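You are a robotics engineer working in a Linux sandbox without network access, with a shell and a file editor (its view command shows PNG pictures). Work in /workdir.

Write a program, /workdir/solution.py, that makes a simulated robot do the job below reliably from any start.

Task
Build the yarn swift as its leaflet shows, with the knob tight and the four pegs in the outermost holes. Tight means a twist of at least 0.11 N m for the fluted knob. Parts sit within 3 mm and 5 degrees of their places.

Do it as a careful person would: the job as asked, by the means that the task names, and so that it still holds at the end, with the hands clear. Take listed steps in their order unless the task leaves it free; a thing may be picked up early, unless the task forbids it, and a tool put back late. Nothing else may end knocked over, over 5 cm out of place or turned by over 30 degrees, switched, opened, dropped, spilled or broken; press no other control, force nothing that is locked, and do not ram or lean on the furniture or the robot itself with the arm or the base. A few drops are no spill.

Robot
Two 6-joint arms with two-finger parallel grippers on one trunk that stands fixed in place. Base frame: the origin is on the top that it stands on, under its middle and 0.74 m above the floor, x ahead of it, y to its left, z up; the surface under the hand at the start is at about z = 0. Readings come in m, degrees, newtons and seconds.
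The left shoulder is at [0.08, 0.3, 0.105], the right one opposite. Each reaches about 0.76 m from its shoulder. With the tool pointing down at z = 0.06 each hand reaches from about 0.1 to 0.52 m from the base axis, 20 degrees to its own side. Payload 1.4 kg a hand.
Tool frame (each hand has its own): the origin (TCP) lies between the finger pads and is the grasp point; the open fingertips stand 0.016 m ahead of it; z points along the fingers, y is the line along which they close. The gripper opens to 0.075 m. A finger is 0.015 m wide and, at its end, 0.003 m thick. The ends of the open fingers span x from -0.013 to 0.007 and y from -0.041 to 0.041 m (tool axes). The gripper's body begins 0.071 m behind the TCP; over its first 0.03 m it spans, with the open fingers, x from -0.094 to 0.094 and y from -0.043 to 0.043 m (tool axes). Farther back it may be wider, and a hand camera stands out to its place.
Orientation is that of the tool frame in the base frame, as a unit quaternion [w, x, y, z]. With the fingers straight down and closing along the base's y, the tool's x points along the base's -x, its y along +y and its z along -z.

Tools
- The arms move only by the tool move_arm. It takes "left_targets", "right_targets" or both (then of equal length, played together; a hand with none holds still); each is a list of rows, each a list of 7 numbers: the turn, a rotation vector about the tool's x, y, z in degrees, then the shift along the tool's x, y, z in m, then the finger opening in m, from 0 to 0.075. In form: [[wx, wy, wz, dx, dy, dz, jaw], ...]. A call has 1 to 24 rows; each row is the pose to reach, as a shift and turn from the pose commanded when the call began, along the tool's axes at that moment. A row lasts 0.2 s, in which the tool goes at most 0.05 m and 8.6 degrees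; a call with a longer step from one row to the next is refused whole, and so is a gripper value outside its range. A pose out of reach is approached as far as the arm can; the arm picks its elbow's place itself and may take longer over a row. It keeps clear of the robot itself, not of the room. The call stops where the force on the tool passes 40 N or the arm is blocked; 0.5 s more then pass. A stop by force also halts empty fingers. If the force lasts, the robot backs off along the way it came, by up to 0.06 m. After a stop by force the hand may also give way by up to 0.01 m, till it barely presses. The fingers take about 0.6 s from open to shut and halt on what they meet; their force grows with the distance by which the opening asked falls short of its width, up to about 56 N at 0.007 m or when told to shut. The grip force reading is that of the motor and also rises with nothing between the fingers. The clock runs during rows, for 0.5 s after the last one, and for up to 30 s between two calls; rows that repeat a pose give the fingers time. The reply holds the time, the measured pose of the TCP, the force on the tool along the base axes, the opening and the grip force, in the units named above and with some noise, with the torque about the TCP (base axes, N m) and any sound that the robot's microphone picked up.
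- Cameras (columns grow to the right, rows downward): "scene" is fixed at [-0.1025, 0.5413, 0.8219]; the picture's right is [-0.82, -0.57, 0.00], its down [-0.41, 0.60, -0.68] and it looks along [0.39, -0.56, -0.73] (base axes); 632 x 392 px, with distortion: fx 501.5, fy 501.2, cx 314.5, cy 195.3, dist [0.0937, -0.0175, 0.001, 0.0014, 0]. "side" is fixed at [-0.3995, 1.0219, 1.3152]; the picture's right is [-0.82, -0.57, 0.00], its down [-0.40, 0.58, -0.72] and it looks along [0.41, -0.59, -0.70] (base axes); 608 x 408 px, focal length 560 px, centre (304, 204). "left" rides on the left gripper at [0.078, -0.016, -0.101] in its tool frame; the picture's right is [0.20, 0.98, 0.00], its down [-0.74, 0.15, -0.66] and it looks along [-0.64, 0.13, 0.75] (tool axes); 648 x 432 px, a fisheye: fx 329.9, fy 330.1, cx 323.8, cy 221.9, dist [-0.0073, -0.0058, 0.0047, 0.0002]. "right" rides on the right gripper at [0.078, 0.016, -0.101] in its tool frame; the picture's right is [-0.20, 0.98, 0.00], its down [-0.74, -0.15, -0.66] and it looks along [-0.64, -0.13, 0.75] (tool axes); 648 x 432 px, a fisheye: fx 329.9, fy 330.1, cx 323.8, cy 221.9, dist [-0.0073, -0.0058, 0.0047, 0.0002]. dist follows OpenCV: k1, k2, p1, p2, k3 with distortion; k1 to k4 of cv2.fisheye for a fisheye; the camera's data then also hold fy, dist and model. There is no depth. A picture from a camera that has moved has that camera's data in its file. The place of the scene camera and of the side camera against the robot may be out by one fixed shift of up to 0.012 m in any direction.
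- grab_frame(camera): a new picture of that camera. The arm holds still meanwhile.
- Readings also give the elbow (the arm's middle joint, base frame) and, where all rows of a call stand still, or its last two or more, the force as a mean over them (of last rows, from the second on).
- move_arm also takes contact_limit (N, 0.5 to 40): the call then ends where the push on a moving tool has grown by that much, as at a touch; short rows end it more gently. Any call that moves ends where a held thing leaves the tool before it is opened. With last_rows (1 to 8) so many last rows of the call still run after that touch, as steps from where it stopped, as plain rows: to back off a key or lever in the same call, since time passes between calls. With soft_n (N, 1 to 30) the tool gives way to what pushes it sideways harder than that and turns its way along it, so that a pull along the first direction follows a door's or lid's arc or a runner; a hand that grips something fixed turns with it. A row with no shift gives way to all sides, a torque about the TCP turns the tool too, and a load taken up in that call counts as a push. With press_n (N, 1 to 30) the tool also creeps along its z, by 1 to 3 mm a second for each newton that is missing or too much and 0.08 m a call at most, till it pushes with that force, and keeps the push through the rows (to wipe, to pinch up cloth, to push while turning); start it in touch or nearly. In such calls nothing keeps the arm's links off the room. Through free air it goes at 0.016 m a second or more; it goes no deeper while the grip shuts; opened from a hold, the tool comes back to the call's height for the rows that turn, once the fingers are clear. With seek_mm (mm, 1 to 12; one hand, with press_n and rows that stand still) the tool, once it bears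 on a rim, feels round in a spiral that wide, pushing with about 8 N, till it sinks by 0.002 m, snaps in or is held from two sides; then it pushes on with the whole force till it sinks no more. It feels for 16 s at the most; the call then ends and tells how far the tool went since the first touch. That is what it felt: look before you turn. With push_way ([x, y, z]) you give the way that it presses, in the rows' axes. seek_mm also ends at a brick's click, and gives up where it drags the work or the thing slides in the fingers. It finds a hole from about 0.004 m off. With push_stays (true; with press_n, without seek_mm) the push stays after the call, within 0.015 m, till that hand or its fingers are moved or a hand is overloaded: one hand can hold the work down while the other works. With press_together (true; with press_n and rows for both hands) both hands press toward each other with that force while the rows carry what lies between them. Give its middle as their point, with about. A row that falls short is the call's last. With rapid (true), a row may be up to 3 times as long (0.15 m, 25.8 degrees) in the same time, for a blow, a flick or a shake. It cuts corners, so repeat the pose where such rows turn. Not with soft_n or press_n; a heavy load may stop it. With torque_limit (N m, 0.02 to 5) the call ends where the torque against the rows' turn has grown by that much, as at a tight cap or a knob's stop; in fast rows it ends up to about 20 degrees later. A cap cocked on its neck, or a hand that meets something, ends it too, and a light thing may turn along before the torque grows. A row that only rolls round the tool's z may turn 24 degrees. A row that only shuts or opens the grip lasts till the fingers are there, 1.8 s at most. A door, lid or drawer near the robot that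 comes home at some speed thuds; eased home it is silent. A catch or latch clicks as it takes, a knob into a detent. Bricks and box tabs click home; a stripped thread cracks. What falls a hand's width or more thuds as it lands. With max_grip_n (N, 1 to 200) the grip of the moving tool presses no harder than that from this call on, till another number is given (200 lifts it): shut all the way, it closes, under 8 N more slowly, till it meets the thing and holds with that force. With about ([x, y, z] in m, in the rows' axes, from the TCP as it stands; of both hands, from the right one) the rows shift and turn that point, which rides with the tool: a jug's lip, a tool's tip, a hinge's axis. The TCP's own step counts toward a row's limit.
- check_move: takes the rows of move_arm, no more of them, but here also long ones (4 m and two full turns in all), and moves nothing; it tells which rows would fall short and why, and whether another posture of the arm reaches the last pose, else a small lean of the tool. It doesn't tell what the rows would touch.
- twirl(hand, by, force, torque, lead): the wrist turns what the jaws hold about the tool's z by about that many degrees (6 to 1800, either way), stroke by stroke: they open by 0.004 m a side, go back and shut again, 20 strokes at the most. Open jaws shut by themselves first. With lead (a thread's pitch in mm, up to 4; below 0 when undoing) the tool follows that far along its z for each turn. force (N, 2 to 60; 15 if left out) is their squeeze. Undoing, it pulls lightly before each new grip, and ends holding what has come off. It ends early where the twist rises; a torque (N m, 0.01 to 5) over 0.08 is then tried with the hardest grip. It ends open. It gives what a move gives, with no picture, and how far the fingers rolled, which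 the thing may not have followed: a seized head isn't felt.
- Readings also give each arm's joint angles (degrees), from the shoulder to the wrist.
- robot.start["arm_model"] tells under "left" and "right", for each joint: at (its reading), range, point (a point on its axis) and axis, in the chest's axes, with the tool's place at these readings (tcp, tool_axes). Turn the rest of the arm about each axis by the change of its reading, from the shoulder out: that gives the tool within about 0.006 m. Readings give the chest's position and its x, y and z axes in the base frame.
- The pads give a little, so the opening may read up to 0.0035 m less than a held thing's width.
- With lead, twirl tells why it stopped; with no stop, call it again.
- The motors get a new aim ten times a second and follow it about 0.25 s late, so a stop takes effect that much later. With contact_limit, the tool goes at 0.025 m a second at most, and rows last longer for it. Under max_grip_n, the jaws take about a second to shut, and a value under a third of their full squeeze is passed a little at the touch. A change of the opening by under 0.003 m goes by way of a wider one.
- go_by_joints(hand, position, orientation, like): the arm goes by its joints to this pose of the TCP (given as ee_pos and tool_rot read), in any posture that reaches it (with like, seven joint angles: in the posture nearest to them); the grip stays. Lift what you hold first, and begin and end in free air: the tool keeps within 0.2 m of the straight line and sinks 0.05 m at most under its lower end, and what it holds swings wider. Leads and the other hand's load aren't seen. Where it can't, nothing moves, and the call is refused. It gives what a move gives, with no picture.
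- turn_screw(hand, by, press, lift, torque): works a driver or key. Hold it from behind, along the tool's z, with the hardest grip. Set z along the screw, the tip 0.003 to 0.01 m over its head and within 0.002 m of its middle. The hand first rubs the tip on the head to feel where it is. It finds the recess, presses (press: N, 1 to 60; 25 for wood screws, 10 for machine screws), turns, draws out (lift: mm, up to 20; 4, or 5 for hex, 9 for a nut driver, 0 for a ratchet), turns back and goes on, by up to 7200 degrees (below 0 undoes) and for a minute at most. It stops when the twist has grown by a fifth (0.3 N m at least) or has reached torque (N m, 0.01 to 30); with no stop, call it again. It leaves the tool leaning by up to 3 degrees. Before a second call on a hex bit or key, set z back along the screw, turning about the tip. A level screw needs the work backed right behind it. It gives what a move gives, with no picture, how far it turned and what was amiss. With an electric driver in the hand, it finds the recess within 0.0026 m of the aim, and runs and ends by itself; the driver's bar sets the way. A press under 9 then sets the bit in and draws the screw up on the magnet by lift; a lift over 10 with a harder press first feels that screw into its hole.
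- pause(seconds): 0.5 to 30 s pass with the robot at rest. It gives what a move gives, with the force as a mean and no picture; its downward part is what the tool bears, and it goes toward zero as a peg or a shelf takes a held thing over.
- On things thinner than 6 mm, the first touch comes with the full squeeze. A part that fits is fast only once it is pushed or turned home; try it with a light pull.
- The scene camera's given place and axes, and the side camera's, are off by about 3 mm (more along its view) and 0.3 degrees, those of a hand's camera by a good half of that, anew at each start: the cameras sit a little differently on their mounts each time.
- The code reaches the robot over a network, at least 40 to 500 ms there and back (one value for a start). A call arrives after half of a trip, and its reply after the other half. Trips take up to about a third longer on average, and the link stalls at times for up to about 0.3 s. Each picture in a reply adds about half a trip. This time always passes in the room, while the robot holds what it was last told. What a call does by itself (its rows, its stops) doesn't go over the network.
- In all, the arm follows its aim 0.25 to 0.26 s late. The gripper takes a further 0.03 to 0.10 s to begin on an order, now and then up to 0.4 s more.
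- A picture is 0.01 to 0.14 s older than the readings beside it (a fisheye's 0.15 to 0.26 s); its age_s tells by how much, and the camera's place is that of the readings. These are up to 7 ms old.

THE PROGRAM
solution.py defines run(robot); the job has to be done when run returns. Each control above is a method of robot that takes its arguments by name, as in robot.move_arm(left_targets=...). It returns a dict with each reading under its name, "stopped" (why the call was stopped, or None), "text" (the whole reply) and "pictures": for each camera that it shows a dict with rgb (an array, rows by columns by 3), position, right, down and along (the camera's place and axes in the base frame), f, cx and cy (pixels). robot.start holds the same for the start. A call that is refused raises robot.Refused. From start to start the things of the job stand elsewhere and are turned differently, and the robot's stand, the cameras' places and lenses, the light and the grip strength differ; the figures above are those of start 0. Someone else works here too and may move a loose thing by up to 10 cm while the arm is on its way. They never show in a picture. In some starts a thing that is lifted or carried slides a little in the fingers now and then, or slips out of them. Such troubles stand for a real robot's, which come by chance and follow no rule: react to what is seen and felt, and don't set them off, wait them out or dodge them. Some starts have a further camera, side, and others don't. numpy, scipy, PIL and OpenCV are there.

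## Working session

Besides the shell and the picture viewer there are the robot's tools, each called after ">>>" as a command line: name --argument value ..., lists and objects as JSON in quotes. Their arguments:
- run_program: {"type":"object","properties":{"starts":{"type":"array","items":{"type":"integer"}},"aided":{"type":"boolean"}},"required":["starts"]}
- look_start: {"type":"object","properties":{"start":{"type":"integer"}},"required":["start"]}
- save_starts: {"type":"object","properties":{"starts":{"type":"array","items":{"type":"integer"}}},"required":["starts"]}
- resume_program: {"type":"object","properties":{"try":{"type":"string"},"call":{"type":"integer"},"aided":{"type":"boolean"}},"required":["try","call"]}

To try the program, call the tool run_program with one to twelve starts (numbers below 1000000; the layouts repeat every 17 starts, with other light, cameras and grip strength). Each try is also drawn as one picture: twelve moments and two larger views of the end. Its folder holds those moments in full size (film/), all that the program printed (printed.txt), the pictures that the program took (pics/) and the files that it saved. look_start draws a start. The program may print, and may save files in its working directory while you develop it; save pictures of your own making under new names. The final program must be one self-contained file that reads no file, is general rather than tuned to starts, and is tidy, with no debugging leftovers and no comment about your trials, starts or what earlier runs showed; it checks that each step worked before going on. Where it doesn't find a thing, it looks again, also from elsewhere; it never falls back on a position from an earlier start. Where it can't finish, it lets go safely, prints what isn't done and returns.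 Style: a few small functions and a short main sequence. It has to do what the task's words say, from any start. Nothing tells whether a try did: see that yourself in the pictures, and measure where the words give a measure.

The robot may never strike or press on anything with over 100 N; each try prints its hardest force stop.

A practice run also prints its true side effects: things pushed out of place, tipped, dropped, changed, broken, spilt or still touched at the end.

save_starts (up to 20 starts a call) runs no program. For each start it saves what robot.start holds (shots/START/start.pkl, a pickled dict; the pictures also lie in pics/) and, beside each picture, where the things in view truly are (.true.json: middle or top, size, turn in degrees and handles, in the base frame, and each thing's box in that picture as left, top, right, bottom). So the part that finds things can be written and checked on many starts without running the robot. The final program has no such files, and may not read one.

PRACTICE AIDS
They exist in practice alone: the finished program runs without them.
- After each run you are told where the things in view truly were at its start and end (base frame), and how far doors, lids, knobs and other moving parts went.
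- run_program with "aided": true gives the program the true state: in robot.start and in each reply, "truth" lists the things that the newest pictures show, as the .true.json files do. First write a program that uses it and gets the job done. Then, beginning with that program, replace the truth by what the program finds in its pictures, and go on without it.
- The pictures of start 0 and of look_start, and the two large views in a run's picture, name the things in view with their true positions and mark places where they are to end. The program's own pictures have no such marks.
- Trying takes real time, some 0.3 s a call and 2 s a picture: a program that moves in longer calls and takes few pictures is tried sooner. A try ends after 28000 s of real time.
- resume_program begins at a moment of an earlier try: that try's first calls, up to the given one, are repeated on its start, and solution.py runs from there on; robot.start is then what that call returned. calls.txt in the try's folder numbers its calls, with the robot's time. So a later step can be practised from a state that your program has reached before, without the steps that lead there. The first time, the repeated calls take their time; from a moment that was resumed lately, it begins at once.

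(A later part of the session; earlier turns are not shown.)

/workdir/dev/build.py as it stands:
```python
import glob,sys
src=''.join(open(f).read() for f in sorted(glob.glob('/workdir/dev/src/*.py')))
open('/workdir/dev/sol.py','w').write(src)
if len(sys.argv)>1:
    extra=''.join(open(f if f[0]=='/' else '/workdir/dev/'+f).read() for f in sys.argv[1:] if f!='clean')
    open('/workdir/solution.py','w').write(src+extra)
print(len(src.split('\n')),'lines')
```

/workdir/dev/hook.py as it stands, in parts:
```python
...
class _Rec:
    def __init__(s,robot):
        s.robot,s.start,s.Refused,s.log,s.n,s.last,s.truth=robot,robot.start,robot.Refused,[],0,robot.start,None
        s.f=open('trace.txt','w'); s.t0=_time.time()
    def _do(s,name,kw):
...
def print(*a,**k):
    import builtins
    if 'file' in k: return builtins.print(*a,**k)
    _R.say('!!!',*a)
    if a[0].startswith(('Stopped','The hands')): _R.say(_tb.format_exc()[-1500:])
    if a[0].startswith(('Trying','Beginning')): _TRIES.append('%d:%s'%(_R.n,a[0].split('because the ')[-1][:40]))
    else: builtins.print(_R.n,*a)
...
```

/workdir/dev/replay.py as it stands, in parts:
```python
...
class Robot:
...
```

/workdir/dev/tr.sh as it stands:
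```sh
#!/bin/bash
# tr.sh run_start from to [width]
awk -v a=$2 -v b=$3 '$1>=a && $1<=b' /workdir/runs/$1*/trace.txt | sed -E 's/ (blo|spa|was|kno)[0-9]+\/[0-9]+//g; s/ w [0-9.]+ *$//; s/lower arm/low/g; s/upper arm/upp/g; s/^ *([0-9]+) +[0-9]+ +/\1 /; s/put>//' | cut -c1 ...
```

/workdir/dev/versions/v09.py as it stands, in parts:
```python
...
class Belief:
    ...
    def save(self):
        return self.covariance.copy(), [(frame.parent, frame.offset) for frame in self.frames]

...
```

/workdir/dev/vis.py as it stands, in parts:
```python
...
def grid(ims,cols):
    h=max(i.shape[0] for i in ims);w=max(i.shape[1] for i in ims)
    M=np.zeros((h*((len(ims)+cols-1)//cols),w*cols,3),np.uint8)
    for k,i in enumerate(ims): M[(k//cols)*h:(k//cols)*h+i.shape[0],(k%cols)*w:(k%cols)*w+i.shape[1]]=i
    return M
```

```bash
cd /workdir/runs; grep -H GUESS 03[3-9]_*/trace.txt 040_*/trace.txt | sed 's/trace.txt//' | cut -c1-260 | awk '{print}' | head -70
```

```text
036_start101/:166   330   LOOK slide_down foo98/40 upp*92/69 low95/98 blo78/40 spa0/6 kno71/7 peg80/74 peg81/59 peg100/6 GUESS [-0 -0 -3 0 0 -0] inhand [37.3 0.1 12.5] off [-0.8 -0.7 12.2] upper arm err [0.4 -0.3 1.0] tilt 4.5/4 yaw -0.0 lower arm err [0.5 0.0
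036_start85/: 55   106   LOOK slide_down foo89/40 low100/33 blo82/40 spa*90/22 kno92/45 peg100/5 peg100/40 peg98/65 GUESS [1 1 -10 2 -3 -0] inhand [-1.4 -0.7 26.3] off [3.2 3.5 -4.3] spacer err [1.7 3.1 -4.8] tilt 5.3/2 foot err [-0.8 0.4 0.6] tilt 0.1/0
036_start85/:108   213   LOOK slide_down foo100/40 low*57/52 upp92/40 spa61/31 kno88/26 GUESS [-1 -0 6 0 4 0] inhand [33.6 -0.3 0.2] off [0.8 -0.9 16.2] lower arm err [-1.1 -0.8 5.4] tilt 2.0/0 yaw -0.1 foot err [-1.3 0.1 0.2] tilt 0.3/0
036_start85/:110   219   LOOK slide_down foo100/40 low*67/61 upp92/40 spa45/35 kno92/27 GUESS [-0 0 -3 -0 0 0] inhand [40.1 -0.2 3.2] off [-3.8 1.2 0.7] lower arm err [-5.5 0.4 -0.1] tilt 2.3/2 yaw 0.2 foot err [-1.4 -0.1 0.2] tilt 0.3/0
036_start86/:192   333   LOOK slide_down foo80/40 low97/94 upp*63/66 was64/17 GUESS [2 0 -1 0 -8 0] inhand [33.1 -0.7 16.5] off [-0.7 0.1 -0.5] upper arm err [0.6 0.1 -0.6] tilt 2.3/1 yaw -0.8 lower arm err [-0.0 0.2 -0.0] tilt 0.2/0 yaw 0.1
036_start86/:207   362   LOOK align foo100/40 low100/40 upp99/124 blo90/33 was*85/63 kno90/40 peg96/59 peg91/62 GUESS [0 1 4 4 0 -0] inhand [-0.7 0.2 14.3] off [0.9 -1.1 40.7] washer err [-0.6 -0.8 2.7] tilt 1.5/0 foot err [-0.4 0.4 -0.1] tilt 0.1/0
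036_start87/: 59   101   LOOK slide_down foo85/40 low100/40 blo100/40 spa*76/30 peg100/10 peg98/53 GUESS [3 2 -3 6 -10 -0] inhand [4.0 -0.1 19.9] off [2.5 1.3 -0.8] spacer err [2.0 1.3 -3.3] tilt 8.9/1 foot err [1.0 0.8 0.7] tilt 0.2/0
036_start87/: 96   204   LOOK align foo100/40 low*76/64 upp95/67 spa93/15 was73/48 GUESS [0 -0 -3 0 -0 -0] inhand [38.9 -0.1 2.8] off [2.1 3.5 51.5] lower arm err [-1.3 0.0 0.6] tilt 1.3/2 yaw 0.8 foot err [0.8 -0.5 0.1] tilt 0.1/0
036_start88/: 60   112   LOOK slide_down foo69/40 low100/7 blo100/16 spa*91/23 was79/39 peg100/34 peg100/14 GUESS [-1 -1 -6 -3 2 0] inhand [4.6 -0.4 20.4] off [-0.0 3.1 -2.8] spacer err [0.7 2.9 -2.4] tilt 1.1/1 foot err [-0.1 0.0 0.4] tilt 0.2/0
036_start88/:144   292   LOOK slide_down foo100/40 upp95/61 low*89/55 blo100/34 spa58/31 GUESS [-1 0 -1 -0 4 -0] inhand [35.5 -0.2 6.0] off [0.4 -0.3 17.3] lower arm err [0.5 -0.1 0.9] tilt 0.8/1 yaw -0.7 foot err [1.0 0.1 0.5] tilt 0.1/0
036_start88/:146   294   LOOK slide_down foo100/40 upp93/55 low*60/64 blo100/32 spa50/36 GUESS [1 0 -8 0 -4 -0] inhand [35.1 -0.1 14.7] off [2.4 -1.2 -4.4] lower arm err [2.6 -2.0 -7.8] tilt 3.2/0 yaw 0.3 foot err [0.6 -0.1 0.6] tilt 0.1/0
036_start88/:204   404   LOOK slide_down foo100/40 upp97/75 low98/40 spa78/19 was*97/40 GUESS [2 3 1 11 -6 -0] inhand [7.7 -0.1 15.7] off [-0.6 1.9 1.5] washer err [-0.1 0.5 1.9] tilt 2.1/1 foot err [0.5 -1.2 0.4] tilt 0.2/0
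036_start91/:177   305   LOOK slide_down foo98/40 low97/40 upp95/89 blo97/40 spa0/13 was*94/40 peg100/31 peg100/40 peg100/38 GUESS [-2 -1 -3 -4 7 -0] inhand [6.6 -0.0 14.6] off [-0.1 -0.1 12.9] washer err [0.4 -0.1 1.4] tilt 2.0/0 foot err [0.3 0.9 0.5] tilt 0
036_start91/:179   310   LOOK slide_down foo89/40 low93/40 upp99/73 blo100/40 spa6/16 was*91/40 peg100/27 peg100/40 peg100/34 GUESS [-1 -1 0 -2 3 -0] inhand [7.2 0.1 13.7] off [-1.0 -1.2 1.4] washer err [-1.1 -0.5 1.9] tilt 1.2/1 foot err [-0.2 0.7 0.5] tilt 0
036_start93/: 53    85   LOOK slide_down foo100/40 low100/40 upp80/40 blo96/40 spa*100/20 kno95/46 peg100/13 peg90/40 peg88/68 peg96/58 GUESS [0 0 -6 0 0 0] inhand [0.6 -0.4 20.8] off [2.3 0.2 -3.0] spacer err [2.0 1.3 -2.3] tilt 1.4/1 foot err [-0.1 1.1 0.7] 
036_start93/:121   204   LOOK slide_down foo100/40 low95/92 upp*94/69 blo80/40 spa0/6 peg89/68 peg96/57 GUESS [-0 0 -3 -0 0 -0] inhand [36.3 0.3 9.4] off [-0.2 0.3 10.1] upper arm err [-1.1 1.2 1.7] tilt 2.2/2 yaw -0.2 lower arm err [-1.1 0.6 0.7] tilt 0.1/0 y
036_start97/: 50    92   LOOK slide_down foo100/40 blo100/40 spa*84/40 kno100/44 peg91/37 GUESS [1 -0 -6 -1 -4 -0] inhand [-11.2 0.1 18.7] off [2.9 -3.4 27.9] spacer err [2.3 -1.5 -5.7] tilt 7.1/1 foot err [0.2 0.8 0.5] tilt 0.1/0
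036_start97/:108   226   LOOK slide_down foo100/40 low*85/56 upp34/23 blo76/40 spa61/31 kno94/47 GUESS [0 -0 -6 0 -0 -0] inhand [36.1 0.4 5.3] off [0.5 0.1 18.1] lower arm err [0.5 2.0 1.5] tilt 1.4/1 yaw -0.5 foot err [0.3 1.0 0.4] tilt 0.1/0
036_start98/: 59    92   LOOK slide_down foo99/40 upp100/40 spa*95/23 GUESS [0 -0 -6 -0 0 0] inhand [0.9 -0.2 20.1] off [2.2 -1.3 -3.0] spacer err [2.4 -2.5 -3.4] tilt 1.6/1 foot err [0.5 -1.3 0.5] tilt 0.2/0
036_start98/:127   226   LOOK slide_down foo100/40 low*90/57 upp96/68 spa62/27 GUESS [-0 -0 -3 -0 -0 -0] inhand [38.4 0.5 2.5] off [-1.6 -0.6 29.7] lower arm err [-0.8 1.0 0.3] tilt 2.8/3 yaw 0.1 foot err [0.4 -0.2 0.6] tilt 0.1/0
036_start98/:160   278   LOOK slide_down foo100/40 low97/92 upp*81/71 blo93/40 spa0/7 was100/18 peg100/59 peg97/61 peg96/50 GUESS [-1 -0 6 -0 4 -0] inhand [36.4 0.5 8.8] off [-1.0 -1.0 2.9] upper arm err [0.1 -1.9 1.7] tilt 2.8/2 yaw -0.3 lower arm err [1.0 -0
036_start99/: 56    96   LOOK slide_down foo100/40 low100/40 upp88/40 blo100/40 spa*88/25 was81/38 kno95/49 GUESS [1 -0 -3 -0 -4 -0] inhand [1.2 -0.3 19.2] off [0.9 0.3 -2.1] spacer err [2.2 -0.3 -1.4] tilt 3.1/1 foot err [1.9 0.6 0.7] tilt 0.2/0
040_start104/: 63   118   LOOK slide_down foo89/40 low100/40 blo100/40 spa*88/25 peg100/17 peg96/56 GUESS [1 1 -6 2 -4 -0] inhand [6.2 -0.4 23.0] off [1.7 0.5 -2.4] spacer err [1.7 0.6 -2.8] tilt 4.0/2 foot err [0.8 0.4 0.7] tilt 0.3/0
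040_start105/: 56   109   LOOK slide_down foo90/40 upp100/40 spa*85/21 GUESS [1 -1 -3 -3 -2 0] inhand [6.6 -0.0 18.2] off [0.3 -1.6 -2.3] spacer err [-2.1 0.8 -3.0] tilt 2.9/1 foot err [-2.0 0.9 0.3] tilt 0.3/0
040_start106/:130   255   LOOK slide_down foo100/40 low*54/55 upp86/56 spa56/32 was62/48 kno100/29 GUESS [-3 -0 6 -0 16 0] inhand [34.8 -0.0 3.1] off [2.7 2.0 17.3] lower arm err [1.4 -0.1 10.7] tilt 17.5/0 yaw 0.0 foot err [1.1 -0.4 0.9] tilt 0.1/0
040_start106/:133   266   LOOK slide_down foo100/40 low*74/71 upp92/40 spa77/35 was57/46 kno100/28 GUESS [2 -0 -10 0 -8 -0] inhand [32.7 0.1 10.9] off [-0.6 -0.4 2.8] lower arm err [0.7 0.0 -0.4] tilt 7.9/8 yaw -0.2 foot err [1.2 0.5 0.9] tilt 0.1/0
040_start107/:117   198   LOOK slide_down foo100/40 low*56/51 upp86/40 spa54/31 kno95/48 GUESS [-1 -0 6 -0 4 0] inhand [32.5 -0.1 -4.2] off [-0.5 -0.1 17.3] lower arm err [1.9 -1.9 10.7] tilt 3.0/0 yaw -0.8 foot err [2.9 -1.8 0.4] tilt 0.1/0
040_start107/:120   208   LOOK slide_down foo100/40 low*72/60 upp88/40 spa46/32 kno90/49 GUESS [-0 0 -6 -0 0 0] inhand [39.1 -0.3 3.4] off [-4.1 -1.1 0.6] lower arm err [-1.8 -2.1 -0.0] tilt 2.5/2 yaw 0.1 foot err [2.7 -2.2 0.4] tilt 0.2/0
040_start107/:191   342   LOOK slide_down foo99/40 low99/40 upp94/116 was*87/53 GUESS [-1 1 0 3 3 -0] inhand [-5.3 0.3 14.3] off [-1.2 -0.4 13.9] washer err [1.2 -0.8 1.0] tilt 6.5/1 foot err [0.9 -0.4 0.1] tilt 0.2/0
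040_start109/: 64   109   LOOK slide_down foo83/40 low100/40 upp90/40 blo100/40 spa*95/22 was100/13 peg92/64 GUESS [0 -0 -6 0 0 0] inhand [0.7 -0.3 20.4] off [2.4 1.8 -2.6] spacer err [-0.1 2.2 -2.8] tilt 2.3/2 foot err [-2.2 0.7 0.8] tilt 0.2/0
040_start110/: 59    86   LOOK slide_down foo97/40 low100/40 upp82/40 blo99/40 spa*100/23 kno95/48 peg100/11 peg92/40 peg90/67 peg98/63 GUESS [-0 -0 -6 -0 0 0] inhand [0.4 -0.4 20.4] off [2.7 0.7 -3.1] spacer err [2.0 0.7 -3.2] tilt 2.6/2 foot err [-0.2 1.1 0.
040_start110/: 78   125   LOOK align foo100/40 low*79/61 upp86/71 blo100/40 spa92/14 kno87/47 peg50/6 GUESS [0 0 -3 -0 -0 -0] inhand [37.6 -0.1 1.8] off [1.7 1.6 47.4] lower arm err [-2.3 0.7 0.2] tilt 1.1/1 yaw -0.0 foot err [-0.8 1.0 0.9] tilt 0.2/0
040_start110/: 90   143   LOOK slide_down foo100/40 low*80/48 upp84/40 blo100/36 spa52/25 kno94/49 GUESS [0 0 -3 -0 -0 0] inhand [36.6 0.2 2.2] off [0.0 -0.5 17.1] lower arm err [-0.3 0.6 1.1] tilt 0.2/0 yaw -0.4 foot err [-0.4 1.1 0.9] tilt 0.2/0
040_start111/: 62   124   LOOK slide_down foo96/40 low100/35 blo100/40 spa*95/24 was100/29 peg100/38 peg96/53 peg93/66 GUESS [-0 0 -6 -0 -0 -0] inhand [1.4 0.4 21.9] off [3.2 -0.7 -3.1] spacer err [3.3 -2.3 -3.5] tilt 2.5/2 foot err [0.6 -1.6 0.6] tilt 0.2/0
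040_start111/:156   293   LOOK slide_down foo100/40 upp*60/52 low97/59 blo91/24 spa0/15 kno82/34 peg92/49 peg96/40 GUESS [-1 -0 6 -0 4 0] inhand [32.3 -0.4 -5.1] off [-0.8 -1.2 8.8] upper arm err [-0.7 -3.3 9.2] tilt 3.4/1 yaw -0.5 lower arm err [0.7 -2.6 0.5]
040_start111/:159   304   LOOK slide_down foo100/40 upp*83/54 low95/40 blo100/16 spa0/15 kno96/29 peg97/45 peg98/40 peg100/5 GUESS [1 0 -5 0 -4 -0] inhand [35.4 -0.3 0.1] off [-0.3 -1.2 1.0] upper arm err [-0.3 -3.8 1.5] tilt 1.0/1 yaw 0.2 lower arm err [0.1 -
040_start112/: 58   102   LOOK slide_down foo88/40 low88/40 blo100/40 spa*80/25 peg100/7 peg100/50 peg86/68 peg91/35 GUESS [3 2 -3 6 -10 -0] inhand [4.6 -0.0 20.4] off [2.7 1.7 -2.3] spacer err [1.1 -1.9 -3.7] tilt 11.5/1 foot err [-0.5 -1.5 0.8] tilt 0.2/0
040_start112/:110   232   LOOK slide_down foo100/40 low*53/52 upp93/40 blo62/40 spa51/33 kno97/38 peg85/27 peg100/40 GUESS [-1 0 6 -0 4 0] inhand [35.2 0.2 -4.6] off [-1.8 1.7 18.9] lower arm err [-2.0 -0.8 8.6] tilt 3.7/0 yaw -0.8 foot err [-0.5 -2.0 0.7] til
040_start112/:113   242   LOOK slide_down foo100/40 low*66/57 upp93/40 blo51/40 spa47/36 kno94/38 peg81/22 peg100/40 GUESS [-0 0 -3 -0 -0 0] inhand [36.7 0.1 3.2] off [-0.4 0.9 1.2] lower arm err [-1.6 -1.4 0.9] tilt 3.9/4 yaw -0.1 foot err [-0.7 -1.7 0.7] til
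040_start113/: 55   110   LOOK slide_down foo99/40 low100/40 upp99/40 blo100/15 spa*91/23 was85/27 kno100/32 GUESS [2 -1 -6 -4 -7 -0] inhand [1.7 -0.2 21.4] off [2.1 1.7 -2.5] spacer err [-0.5 0.3 -4.0] tilt 7.3/3 foot err [-1.6 -0.4 0.6] tilt 0.2/0
040_start113/:109   238   LOOK slide_down foo100/40 low*88/84 upp100/40 blo99/40 spa73/26 was91/47 peg100/55 peg100/11 peg100/5 peg100/23 GUESS [1 0 -2 0 -4 -0] inhand [35.9 -0.3 8.8] off [0.1 0.0 30.0] lower arm err [-2.2 0.1 0.3] tilt 1.7/1 yaw 0.6 foot err 
040_start113/:170   380   LOOK slide_down foo100/40 low98/97 upp98/40 blo100/19 spa16/12 was*74/44 kno100/31 peg100/35 peg100/20 peg100/4 GUESS [-2 -2 4 -6 6 0] inhand [5.8 -0.4 11.7] off [-1.8 -1.3 4.8] washer err [-2.9 -1.1 5.1] tilt 9.7/0 foot err [-1.6 0.7
040_start114/: 40    79   LOOK pick foo100/40 upp100/65 spa*85/40 kno96/40 GUESS [0 0 -3 -0 0 -0] inhand [-10.1 -0.7 17.1] spacer err [1.6 -0.6 -2.2] tilt 7.4/0
040_start114/: 52   100   LOOK slide_down foo100/40 blo100/40 spa*82/40 kno100/44 peg92/40 GUESS [3 0 -6 1 -12 -0] inhand [-11.3 -0.2 17.3] off [2.6 -3.6 24.9] spacer err [3.1 -2.3 -4.8] tilt 9.7/3 foot err [1.6 -0.1 0.5] tilt 0.2/0
040_start117/: 56   103   LOOK slide_down foo100/40 blo100/40 spa*95/23 was0/7 peg100/29 GUESS [-0 0 -6 0 0 -0] inhand [-3.4 0.3 19.8] off [1.1 -2.5 -4.3] spacer err [-2.5 0.6 -4.9] tilt 2.0/2 foot err [-4.4 2.9 0.4] tilt 0.0/0
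040_start118/: 78   158   LOOK slide_down foo100/40 upp76/40 low81/40 blo100/40 spa*95/22 kno84/33 peg86/22 peg97/49 GUESS [1 -0 -6 -0 -4 -0] inhand [1.6 -0.2 19.6] off [2.2 0.3 -2.6] spacer err [0.4 -0.0 -3.0] tilt 3.8/2 foot err [-1.0 -0.2 0.7] tilt 0.1/0
040_start118/:124   245   LOOK slide_down foo100/40 upp80/40 low*87/55 blo75/40 spa61/31 was90/45 peg100/13 GUESS [0 -0 -3 -0 0 0] inhand [36.7 -0.4 6.4] off [0.2 -0.5 17.5] lower arm err [-0.7 -0.6 0.8] tilt 0.5/1 yaw 0.3 foot err [-1.0 -0.0 0.3] tilt 0.1/0
040_start118/:159   315   LOOK slide_down foo87/40 upp*91/69 low95/92 blo58/40 spa0/5 peg93/56 peg82/76 peg100/15 GUESS [-0 -0 4 0 -0 -0] inhand [34.7 0.6 10.1] off [0.3 0.6 7.5] upper arm err [-1.1 1.3 1.4] tilt 2.7/0 yaw -0.8 lower arm err [-1.7 0.0 -0.1] ti
040_start118/:185   367   LOOK slide_down foo100/40 upp96/46 low99/111 blo75/28 spa0/7 was*85/40 peg98/60 peg100/6 peg100/37 GUESS [-3 -0 1 -0 12 -0] inhand [3.4 0.0 13.8] off [-0.5 -0.9 3.4] washer err [-1.4 0.6 3.4] tilt 10.3/1 foot err [-1.5 1.0 0.0] tilt 0
040_start118/:198   392   LOOK pick foo19/40 upp100/40 low100/55 spa66/12 was40/30 kno*86/46 peg93/49 peg91/46 peg90/10 GUESS [-1 -1 -3 -3 2 -0] inhand [5.9 -0.2 21.5] knob err [-0.4 1.7 -1.6] tilt 2.8/1
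```

```bash
cd /workdir/dev; cat replay.py t_show.py mkstate.py resume.py exp_k.py; ./tr.sh 040_start104 126 200 230
```

```text
"""Replays a logged run with the code that made it; keeps a snapshot of the world before each look."""
import sys,glob,pickle,os,importlib.util,copy
sys.path.insert(0,'/workdir/dev')
import numpy as np, cv2
from PIL import Image
from vis import save,grid,crop
np.set_printoptions(precision=4,suppress=True,linewidth=200)
def module(path,name='sol'):
    src=open(path).read().split('# ================================================================ development hook')[0]
    import types; m=types.ModuleType(name); sys.modules[name]=m; exec(compile(src,path,'exec'),m.__dict__); return m
class Done(BaseException): pass
class Robot:
    class Refused(Exception): pass
    def __init__(s,run,stop=10**9):
        s.run=run; s.start,s.log=pickle.load(open(run+'/log.pkl','rb')); s.n=0; s.stop=stop
        s.pics=sorted((f for f in glob.glob(run+'/pics/*.png') if not os.path.basename(f).startswith('000')),key=lambda f:int(os.path.basename(f).split('_')[0])); s.k=0
    def _do(s,name):
        if s.n>=min(len(s.log),s.stop): raise Done
        m,kw,r=s.log[s.n]; s.n+=1
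        if m!=name: print('desync at',s.n); raise Done
        if name=='grab_frame':
            r=copy.deepcopy(r)
            for c in r['pictures']: r['pictures'][c]['rgb']=np.array(Image.open(s.pics[s.k]).convert('RGB')); s.k+=1
            s.reply=r
        return r
    def move_arm(s,**kw): return s._do('move_arm')
    def grab_frame(s,**kw): return s._do('grab_frame')
def snapshots(run,version,stop=10**9):
    """call number -> pickled (world, arm name, picture, jaw, table tone, truth), just before the picture is digested"""
    m=module(version); R=Robot(run,stop); S={}; snap=m.Hand.snap
    def snap2(h):
        tone=h.view and h.view.table; v=snap(h); room,h.world.room=h.world.room,None
        S[R.n]=pickle.dumps((h.world,h.arm.name,R.pics[R.k-1],{k:x for k,x in R.reply['pictures'][h.arm.name].items() if k!='rgb'},h.width,tone,R.reply.get('truth'))); h.world.room=room; return v
    m.Hand.snap=snap2
    try: m.run(R)
    except Done: pass
    pickle.dump(S,open(run+'/snaps.pkl','wb')); return S
def state(run,n,m):
    W,name,f,pic,jaw,tone,truth=pickle.loads(pickle.load(open(run+'/snaps.pkl','rb'))[n])
    for p in W.parts: p.become(p.kind)
    pic['rgb']=np.array(Image.open(f).convert('RGB')); arm=[a for a in W.arms if a.name==name][0]
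    log=pickle.load(open(run+'/log.pkl','rb'))[1]; arm.latest=arm.read_tool([r for k,kw,r in log[:n] if k=='move_arm'][-1])
    return W,m.View(arm,pic,jaw,tone),pic['rgb'],truth
def draw(view,rgb,traces,k=2):
    im=cv2.resize(rgb,None,fx=k,fy=k,interpolation=cv2.INTER_CUBIC)
    edge=cv2.morphologyEx(np.uint8(cv2.resize(view.clear,None,fx=k,fy=k)<0.5),cv2.MORPH_GRADIENT,np.ones((2,2)))>0; im[edge]=(0,255,255)
    for t in traces:
        for u,a,f in zip(t.pixels,t.agrees(),t.found):
            cv2.circle(im,tuple(int(v) for v in np.round(((u+0.5)*k-0.5)*8)),10 if k>1 else 5,(0,255,0) if a else (255,255,0) if f else (255,0,0),-1,cv2.LINE_AA,3)
    return im
if __name__=='__main__':
    print(len(snapshots(sys.argv[1],sys.argv[2],int(sys.argv[3]) if len(sys.argv)>3 else 10**9)))
from replay import *
m=module('sol.py'); run=glob.glob('/workdir/runs/'+sys.argv[1]+'*')[0]; ims=[]; k=float(sys.argv[3]) if len(sys.argv)>3 else 1
for n in eval(sys.argv[2]):
    W,v,rgb,truth=state(run,n,m); T=m.digest(W.belief,v,W.known(),W.known()); im=draw(v,rgb,T,k)
    if len(sys.argv)>4: x0,y0,x1,y1=[int(k*a) for a in eval(sys.argv[4])]; im=im[y0:y1,x0:x1].copy()
    cv2.putText(im,str(n),(5,20),0,0.7,(255,0,255),2); ims.append(im)
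save('/tmp/s.png',grid(ims,2))
"""mkstate.py run version n1 n2 ...: the program's state after these calls -> runs/.../state_n.py (embeds it)"""
from replay import *
import base64,zlib
run=glob.glob('/workdir/runs/'+sys.argv[1]+'*')[0]; m=module(sys.argv[2]); N=[int(a) for a in sys.argv[3:]]; R=Robot(run,max(N)+1); H=[]
init=m.Hand.__init__
def init2(h,*a): init(h,*a); H.append(h)
m.Hand.__init__=init2; m.print=lambda *a:None; do=R._do
def do2(name):
    if R.n in N:
        keep=[(h.robot,h.view,h.traces) for h in H]
        for h in H:
            h.robot,h.traces=None,[]
            if h.view: h.view=copy.copy(h.view); h.view.tones=h.view.clear=h.view.glare=None
        blob=pickle.dumps((H[0].world,H)); open(run+'/state_%d.pkl'%R.n,'wb').write(blob)
        open(run+'/state_%d.py'%R.n,'w').write('\n_STATE=%r\n'%base64.b64encode(zlib.compress(blob)))
        for h,k in zip(H,keep): h.robot,h.view,h.traces=k
    return do(name)
R._do=do2
try: m.run(R)
except Done: pass

def _restore(robot):
    import pickle,base64,zlib,io
    class U(pickle.Unpickler):
        def find_class(s,mod,name): return globals()[name] if mod=='sol' else super().find_class(mod,name)
    W,H=U(io.BytesIO(zlib.decompress(base64.b64decode(_STATE)))).load()
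    for h in H: h.robot=robot
    for p in W.parts: p.become(p.kind)
    W.setbacks=0
    return W,H
def _run(robot): _experiment(*_restore(robot))

def _experiment(W,H):
    hands={h.arm:h for h in H}; h=next(h for h in H if h.load); part=W.knob
    seat=bolt_seat(W,part,heading_of(part.pose)); _FOCUS[:]=[part,W.foot]; _SEAT[:]=[seat]
    try:
        slide_down(h,part,seat); release(h,HANDLING['knob'].opening,seat.hover); check_seat(h,part,seat); print('done')
    except Trouble as e: print('Stopped '+str(e))
126 r pick>settle 4 tcp [407.5 -323.3 18.1] lag [-0.0 0.1 0.2 -0.2 0.1 0.0] miss [0.2 0.0 0.4]
127 r pick>set_jaw 3 tcp [407.2 -323.4 16.6] lag [0.0 0.0 -0.1 0.2 -0.0 -0.0] miss [-0.1 -0.1 -1.1]
128 r pick>settle 6 tcp [405.9 -323.5 60.2] lag [0.0 -0.5 -0.8 0.8 0.1 -0.1] miss [-1.5 -0.0 -7.6]
129 r pick>settle 4 tcp [407.2 -323.4 63.7] lag [0.0 -0.4 -0.2 0.3 0.0 -0.1] miss [-0.1 -0.1 -4.1]
130 LOOK pick foo41/24 upp*90/84 low92/57  inhand [34.6 -0.1 10.5] upp err [0.1 -0.5 0.6] tilt 0.9/0 yaw 0.5
130 === PUT upp right [331.3 -95.7 48.1] posture [39.05 0.37 0.06 22.20 10.11 0.22]
131 r travel 22 tcp [377.0 -118.1 129.2] lag [9.0 3.3 -3.0 2.4 3.0 -9.5] miss [29.9 -51.9 6.0] w 0.0 stopped in row 17 (right hand): the held thing left the tool; the commanded pose is now the measured one
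131 !!! Trying again, because the right arm was stopped (stopped in row 17 (right hand): the held thing left the tool; the commanded pose is now the measured one).
132 r recover>set_jaw 3 tcp [377.0 -118.0 129.2] lag [-0.1 -0.0 0.0 -0.0 0.1 0.2] miss [-0.1 0.2 -1.0]
133 r recover>rise 3 tcp [377.0 -118.2 131.1] lag [0.0 0.1 -0.2 0.2 -0.0 0.1] miss [-0.0 -0.1 -1.4]
134 r recover>search>travel 6 tcp [267.1 -187.2 168.8] lag [-0.1 -0.3 0.0 0.1 0.0 0.3] miss [0.8 0.5 -1.2]
135 LOOK recover>search foo87/40 low33/83 peg100/46 peg100/54 peg100/54 peg96/53 low err [0.8 0.7 -2.9] tilt 0.1/7 yaw -0.7
135 FIND upp False 1 [0.26 0.27 0.23 0.22 0.16 0.06 0.12 0.09 0.10 0.04 0.13 0.04] [354.0 -139.9 111.7]
136 r recover>search>travel 13 tcp [354.6 -140.6 129.9] lag [0.2 0.1 -0.1 0.0 -0.2 0.1] miss [0.1 -0.9 -0.2]
137 LOOK recover>search foo85/40 low37/98 low err [0.1 1.0 -2.8] tilt 0.1/7 yaw -0.8
137 FIND upp False 2 [0.22 0.18 0.21 0.29 0.03 0.11 0.06 0.11 0.07 0.08 0.04 0.08 0.02] [354.0 -139.9 111.7]
138 r recover>search>travel 24 tcp [353.9 -140.6 127.2] lag [0.1 -0.3 -0.3 0.2 -0.1 0.4] miss [-0.1 -0.7 -2.9]
139 LOOK recover>search foo100/40 low79/40 low err [0.1 0.6 -2.8] tilt 0.0/7 yaw 0.2
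139 FIND upp False 3 [0.32 0.25 0.30 0.21 0.05 0.14 0.03 0.03 0.10 0.07 0.10 0.05 0.08 0.05 0.06 0.04] [354.0 -139.9 111.7]
140 r recover>search>travel 18 tcp [310.1 -228.9 169.5] lag [-0.1 -0.3 0.1 0.2 0.1 0.1] miss [1.3 0.5 -0.7]
141 LOOK recover>search foo88/40 low7/75 peg100/4 low err [0.2 0.5 -2.8] tilt 0.0/7 yaw 0.2
141 FIND upp False 4 [0.31 0.19 0.17 0.32 0.25 0.09 0.46 0.10 0.04 0.08 0.06 0.09 0.07 0.09 0.05 0.07 0.07] [354.0 -139.9 111.7]
142 r recover>search>travel 12 tcp [254.8 -129.3 168.8] lag [0.2 -0.0 -0.2 0.2 -0.2 0.2] miss [0.1 -0.6 -1.2]
143 LOOK recover>search foo92/40 low12/82 peg100/6 peg100/40 peg100/46 low err [0.7 1.0 -2.7] tilt 0.1/7 yaw 0.1
143 FIND upp False 5 [0.31 0.20 0.18 0.33 0.19 0.16 0.36 0.11 0.07 0.08 0.06 0.09 0.06 0.09 0.08 0.07 0.06] [354.0 -139.9 111.7]
144 r recover>search>travel 8 tcp [311.0 -299.6 200.2] lag [0.2 -0.3 0.3 -0.1 -0.1 0.3] miss [0.9 -0.5 0.1]
145 LOOK recover>search foo74/40 low10/72 low err [0.7 1.0 -2.7] tilt 0.1/7 yaw 0.1
145 FIND upp False 6 [0.30 0.19 0.18 0.33 0.20 0.13 0.36 0.06 0.07 0.08 0.06 0.10 0.06 0.09 0.08 0.08 0.06] [354.0 -139.9 111.7]
146 r recover>search>travel 8 tcp [266.2 -443.7 200.2] lag [-0.2 -0.3 0.3 0.0 0.2 0.0] miss [1.5 -0.3 0.2]
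147 LOOK recover>search low0/9 low err [0.7 1.0 -2.7] tilt 0.1/7 yaw 0.1
147 FIND upp False 7 [0.30 0.19 0.18 0.33 0.20 0.12 0.38 0.05 0.07 0.08 0.06 0.10 0.06 0.09 0.08 0.08 0.06] [354.0 -139.9 111.7]
148 r recover>search>travel 13 tcp [265.9 -157.2 199.5] lag [0.5 -0.2 0.0 0.1 -0.4 0.3] miss [1.1 -0.6 -0.5]
149 LOOK recover>search foo89/40 low5/88 peg100/55 peg100/54 peg100/54 peg100/38 low err [0.7 1.0 -2.7] tilt 0.1/7 yaw 0.1
149 FIND upp False 8 [0.31 0.20 0.17 0.34 0.00 0.11 0.33 0.31 0.05 0.09 0.06 0.09 0.07 0.10 0.07 0.09 0.06] [354.0 -139.9 111.7]
150 r recover>search>travel 18 tcp [147.3 -535.4 200.5] lag [-0.4 0.1 0.0 0.2 0.1 -0.3] miss [1.8 -0.4 0.5]
151 LOOK recover>search  low err [0.7 1.0 -2.7] tilt 0.1/7 yaw 0.1
151 FIND upp False 9 [0.31 0.20 0.17 0.34 0.00 0.11 0.33 0.31 0.05 0.09 0.06 0.09 0.07 0.10 0.07 0.09 0.06] [354.0 -139.9 111.7]
152 r recover>search>travel 23 tcp [146.2 -65.8 200.3] lag [0.5 0.3 -0.2 0.1 -0.5 0.5] miss [0.7 -0.7 0.3]
153 LOOK recover>search foo88/40 low5/96 peg100/54 peg100/54 peg100/38 low err [0.5 1.0 -2.7] tilt 0.0/7 yaw 0.1
153 FIND upp False 10 [0.32 0.34 0.28 0.21 0.21 0.00 0.34 0.00 0.05 0.08 0.06 0.10 0.06 0.09 0.04 0.08 0.07] [354.0 -139.9 111.7]
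154 r recover>search>travel>park 21 tcp [176.5 -500.4 199.0] lag [-0.2 -0.2 -0.1 0.4 0.0 -0.2] miss [1.5 -1.3 -1.0]
155 l recover>search>travel 19 tcp [244.3 29.6 166.8] lag [-0.5 0.1 -0.8 0.3 0.1 -0.2] miss [1.2 3.1 -3.1]
156 LOOK recover>search foo94/40 low6/104 peg100/9 peg98/74 peg98/61 peg100/64 low err [1.4 1.0 -2.5] tilt 0.0/7 yaw 0.1
156 FIND upp False 11 [0.31 0.33 0.27 0.32 0.19 0.00 0.21 0.00 0.04 0.07 0.05 0.10 0.05 0.09 0.07 0.07 0.06] [354.0 -139.9 111.7]
157 l recover>search>travel 8 tcp [171.0 -65.2 166.9] lag [-0.7 0.2 -0.9 0.5 0.3 -0.1] miss [3.0 2.2 -2.7]
158 LOOK recover>search foo92/40 low7/95 peg100/56 peg100/59 peg100/57 peg100/56 low err [1.3 1.1 -2.4] tilt 0.0/7 yaw 0.1
158 FIND upp False 12 [0.29 0.34 0.26 0.33 0.23 0.00 0.15 0.00 0.04 0.08 0.06 0.10 0.06 0.09 0.07 0.07 0.05] [354.0 -139.9 111.7]
159 l recover>search>travel 14 tcp [311.8 302.9 197.3] lag [-0.3 -0.2 -0.5 0.7 -0.5 -0.2] miss [1.8 2.9 -2.7]
160 LOOK recover>search foo100/21 peg92/51 peg96/64 peg100/62 low err [1.3 1.1 -2.4] tilt 0.0/7 yaw 0.1
160 FIND upp False 13 [0.30 0.30 0.32 0.25 0.19 0.30 0.04 0.22 0.06 0.07 0.06 0.10 0.06 0.10 0.07 0.07 0.06] [354.0 -139.9 111.7]
161 l recover>search>travel 8 tcp [265.8 159.7 196.2] lag [-0.6 -0.1 -0.8 0.4 0.1 -0.6] miss [0.9 2.8 -3.9]
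162 LOOK recover>search foo73/40 low3/72 peg100/39 peg100/32 peg100/25 peg100/41 low err [1.3 0.9 -2.4] tilt 0.0/7 yaw 0.1
162 FIND upp False 14 [0.31 0.30 0.32 0.25 0.19 0.04 0.22 0.29 0.05 0.07 0.06 0.10 0.05 0.09 0.07 0.07 0.06] [354.0 -139.9 111.7]
163 l recover>search>travel 12 tcp [262.5 445.2 197.4] lag [-0.4 0.3 -0.8 0.5 -0.4 0.0] miss [-2.3 1.8 -2.5]
164 LOOK recover>search  low err [1.3 0.9 -2.4] tilt 0.0/7 yaw 0.1
164 FIND upp False 15 [0.32 0.31 0.36 0.14 0.32 0.32 0.28 0.24 0.05 0.07 0.06 0.10 0.05 0.10 0.07 0.07 0.06] [354.0 -139.9 111.7]
165 l recover>search>travel 17 tcp [146.9 66.4 196.4] lag [-0.6 -0.1 -0.6 0.2 0.3 0.0] miss [1.2 1.2 -3.4]
166 LOOK recover>search foo94/40 low1/73 peg90/53 peg100/23 peg100/19 peg100/46 low err [1.3 0.9 -2.4] tilt 0.0/7 yaw 0.1
166 FIND upp False 16 [0.32 0.31 0.36 0.14 0.31 0.32 0.28 0.24 0.05 0.07 0.06 0.10 0.06 0.09 0.06 0.07 0.06] [354.0 -139.9 111.7]
167 l recover>search>travel 22 tcp [142.4 535.8 198.5] lag [-0.4 0.2 -0.5 0.3 -0.5 0.0] miss [-3.0 0.8 -1.5]
168 LOOK recover>search  low err [1.3 0.9 -2.4] tilt 0.0/7 yaw 0.1
168 FIND upp False 17 [0.31 0.20 0.27 0.31 0.30 0.21 0.13 0.30 0.05 0.07 0.06 0.10 0.06 0.09 0.06 0.07 0.06] [354.0 -139.9 111.7]
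168 !!! Stopped, because the upp is not to be found. Not done: the upp, the washer, the knob, the pegs.
168 , in pass_to
169 l park 4 tcp [158.5 475.6 199.0] lag [-0.4 0.1 -0.4 0.5 -0.3 0.0] miss [-1.3 2.3 -1.0]
169 !!! retries 1 131:right arm was stopped (stopped in row 17 calls 169 sim 754 real 1436
```

```bash
cd /workdir/dev; python build.py; (OMP_NUM_THREADS=1 OPENBLAS_NUM_THREADS=1 timeout 500 python mkstate.py 040_start104 versions/v09.py 130 131 > /tmp/mk.log 2>&1); cat /tmp/mk.log; ls ../runs/040_start104/pics | tail -22; python - <<'E'
import sys; sys.path.insert(0,'/workdir/dev')
from replay import *
run='/workdir/runs/040_start104'
R=Robot(run); k=0; ims=[]
for n,(m,kw,r) in enumerate(R.log,1):
    if m=='grab_frame':
        if n in (135,137,139,141,143,145):
            im=np.array(Image.open(R.pics[k]).convert('RGB')); cv2.putText(im,str(n),(5,20),0,0.7,(255,0,255),2); ims.append(im)
            if n==135: print([t for t in r['truth'] if 'arm' in t['name']])
        k+=1
save('/tmp/s.png',grid(ims,2))
E
```

```text
1982 lines
177_right.json
177_right.png
180_right.json
180_right.png
183_right.json
183_right.png
186_right.json
186_right.png
190_left.json
190_left.png
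193_left.json
193_left.png
196_left.json
196_left.png
199_left.json
199_left.png
202_left.json
202_left.png
205_left.json
205_left.png
207_left.json
207_left.png
[{'name': 'lower swift arm', 'centre': [0.332, -0.096, 0.061], 'size': [0.44, 0.034, 0.02], 'yaw': -28.0, 'tilt': 7, 'foot_top_z': [0.025, 0.097]}, {'name': 'upper swift arm', 'centre': [0.375, -0.208, 0.049], 'size': [0.44, 0.034, 0.02], 'yaw': -161.0, 'tilt': 19, 'foot_top_z': [0.0, 0.099]}]
```

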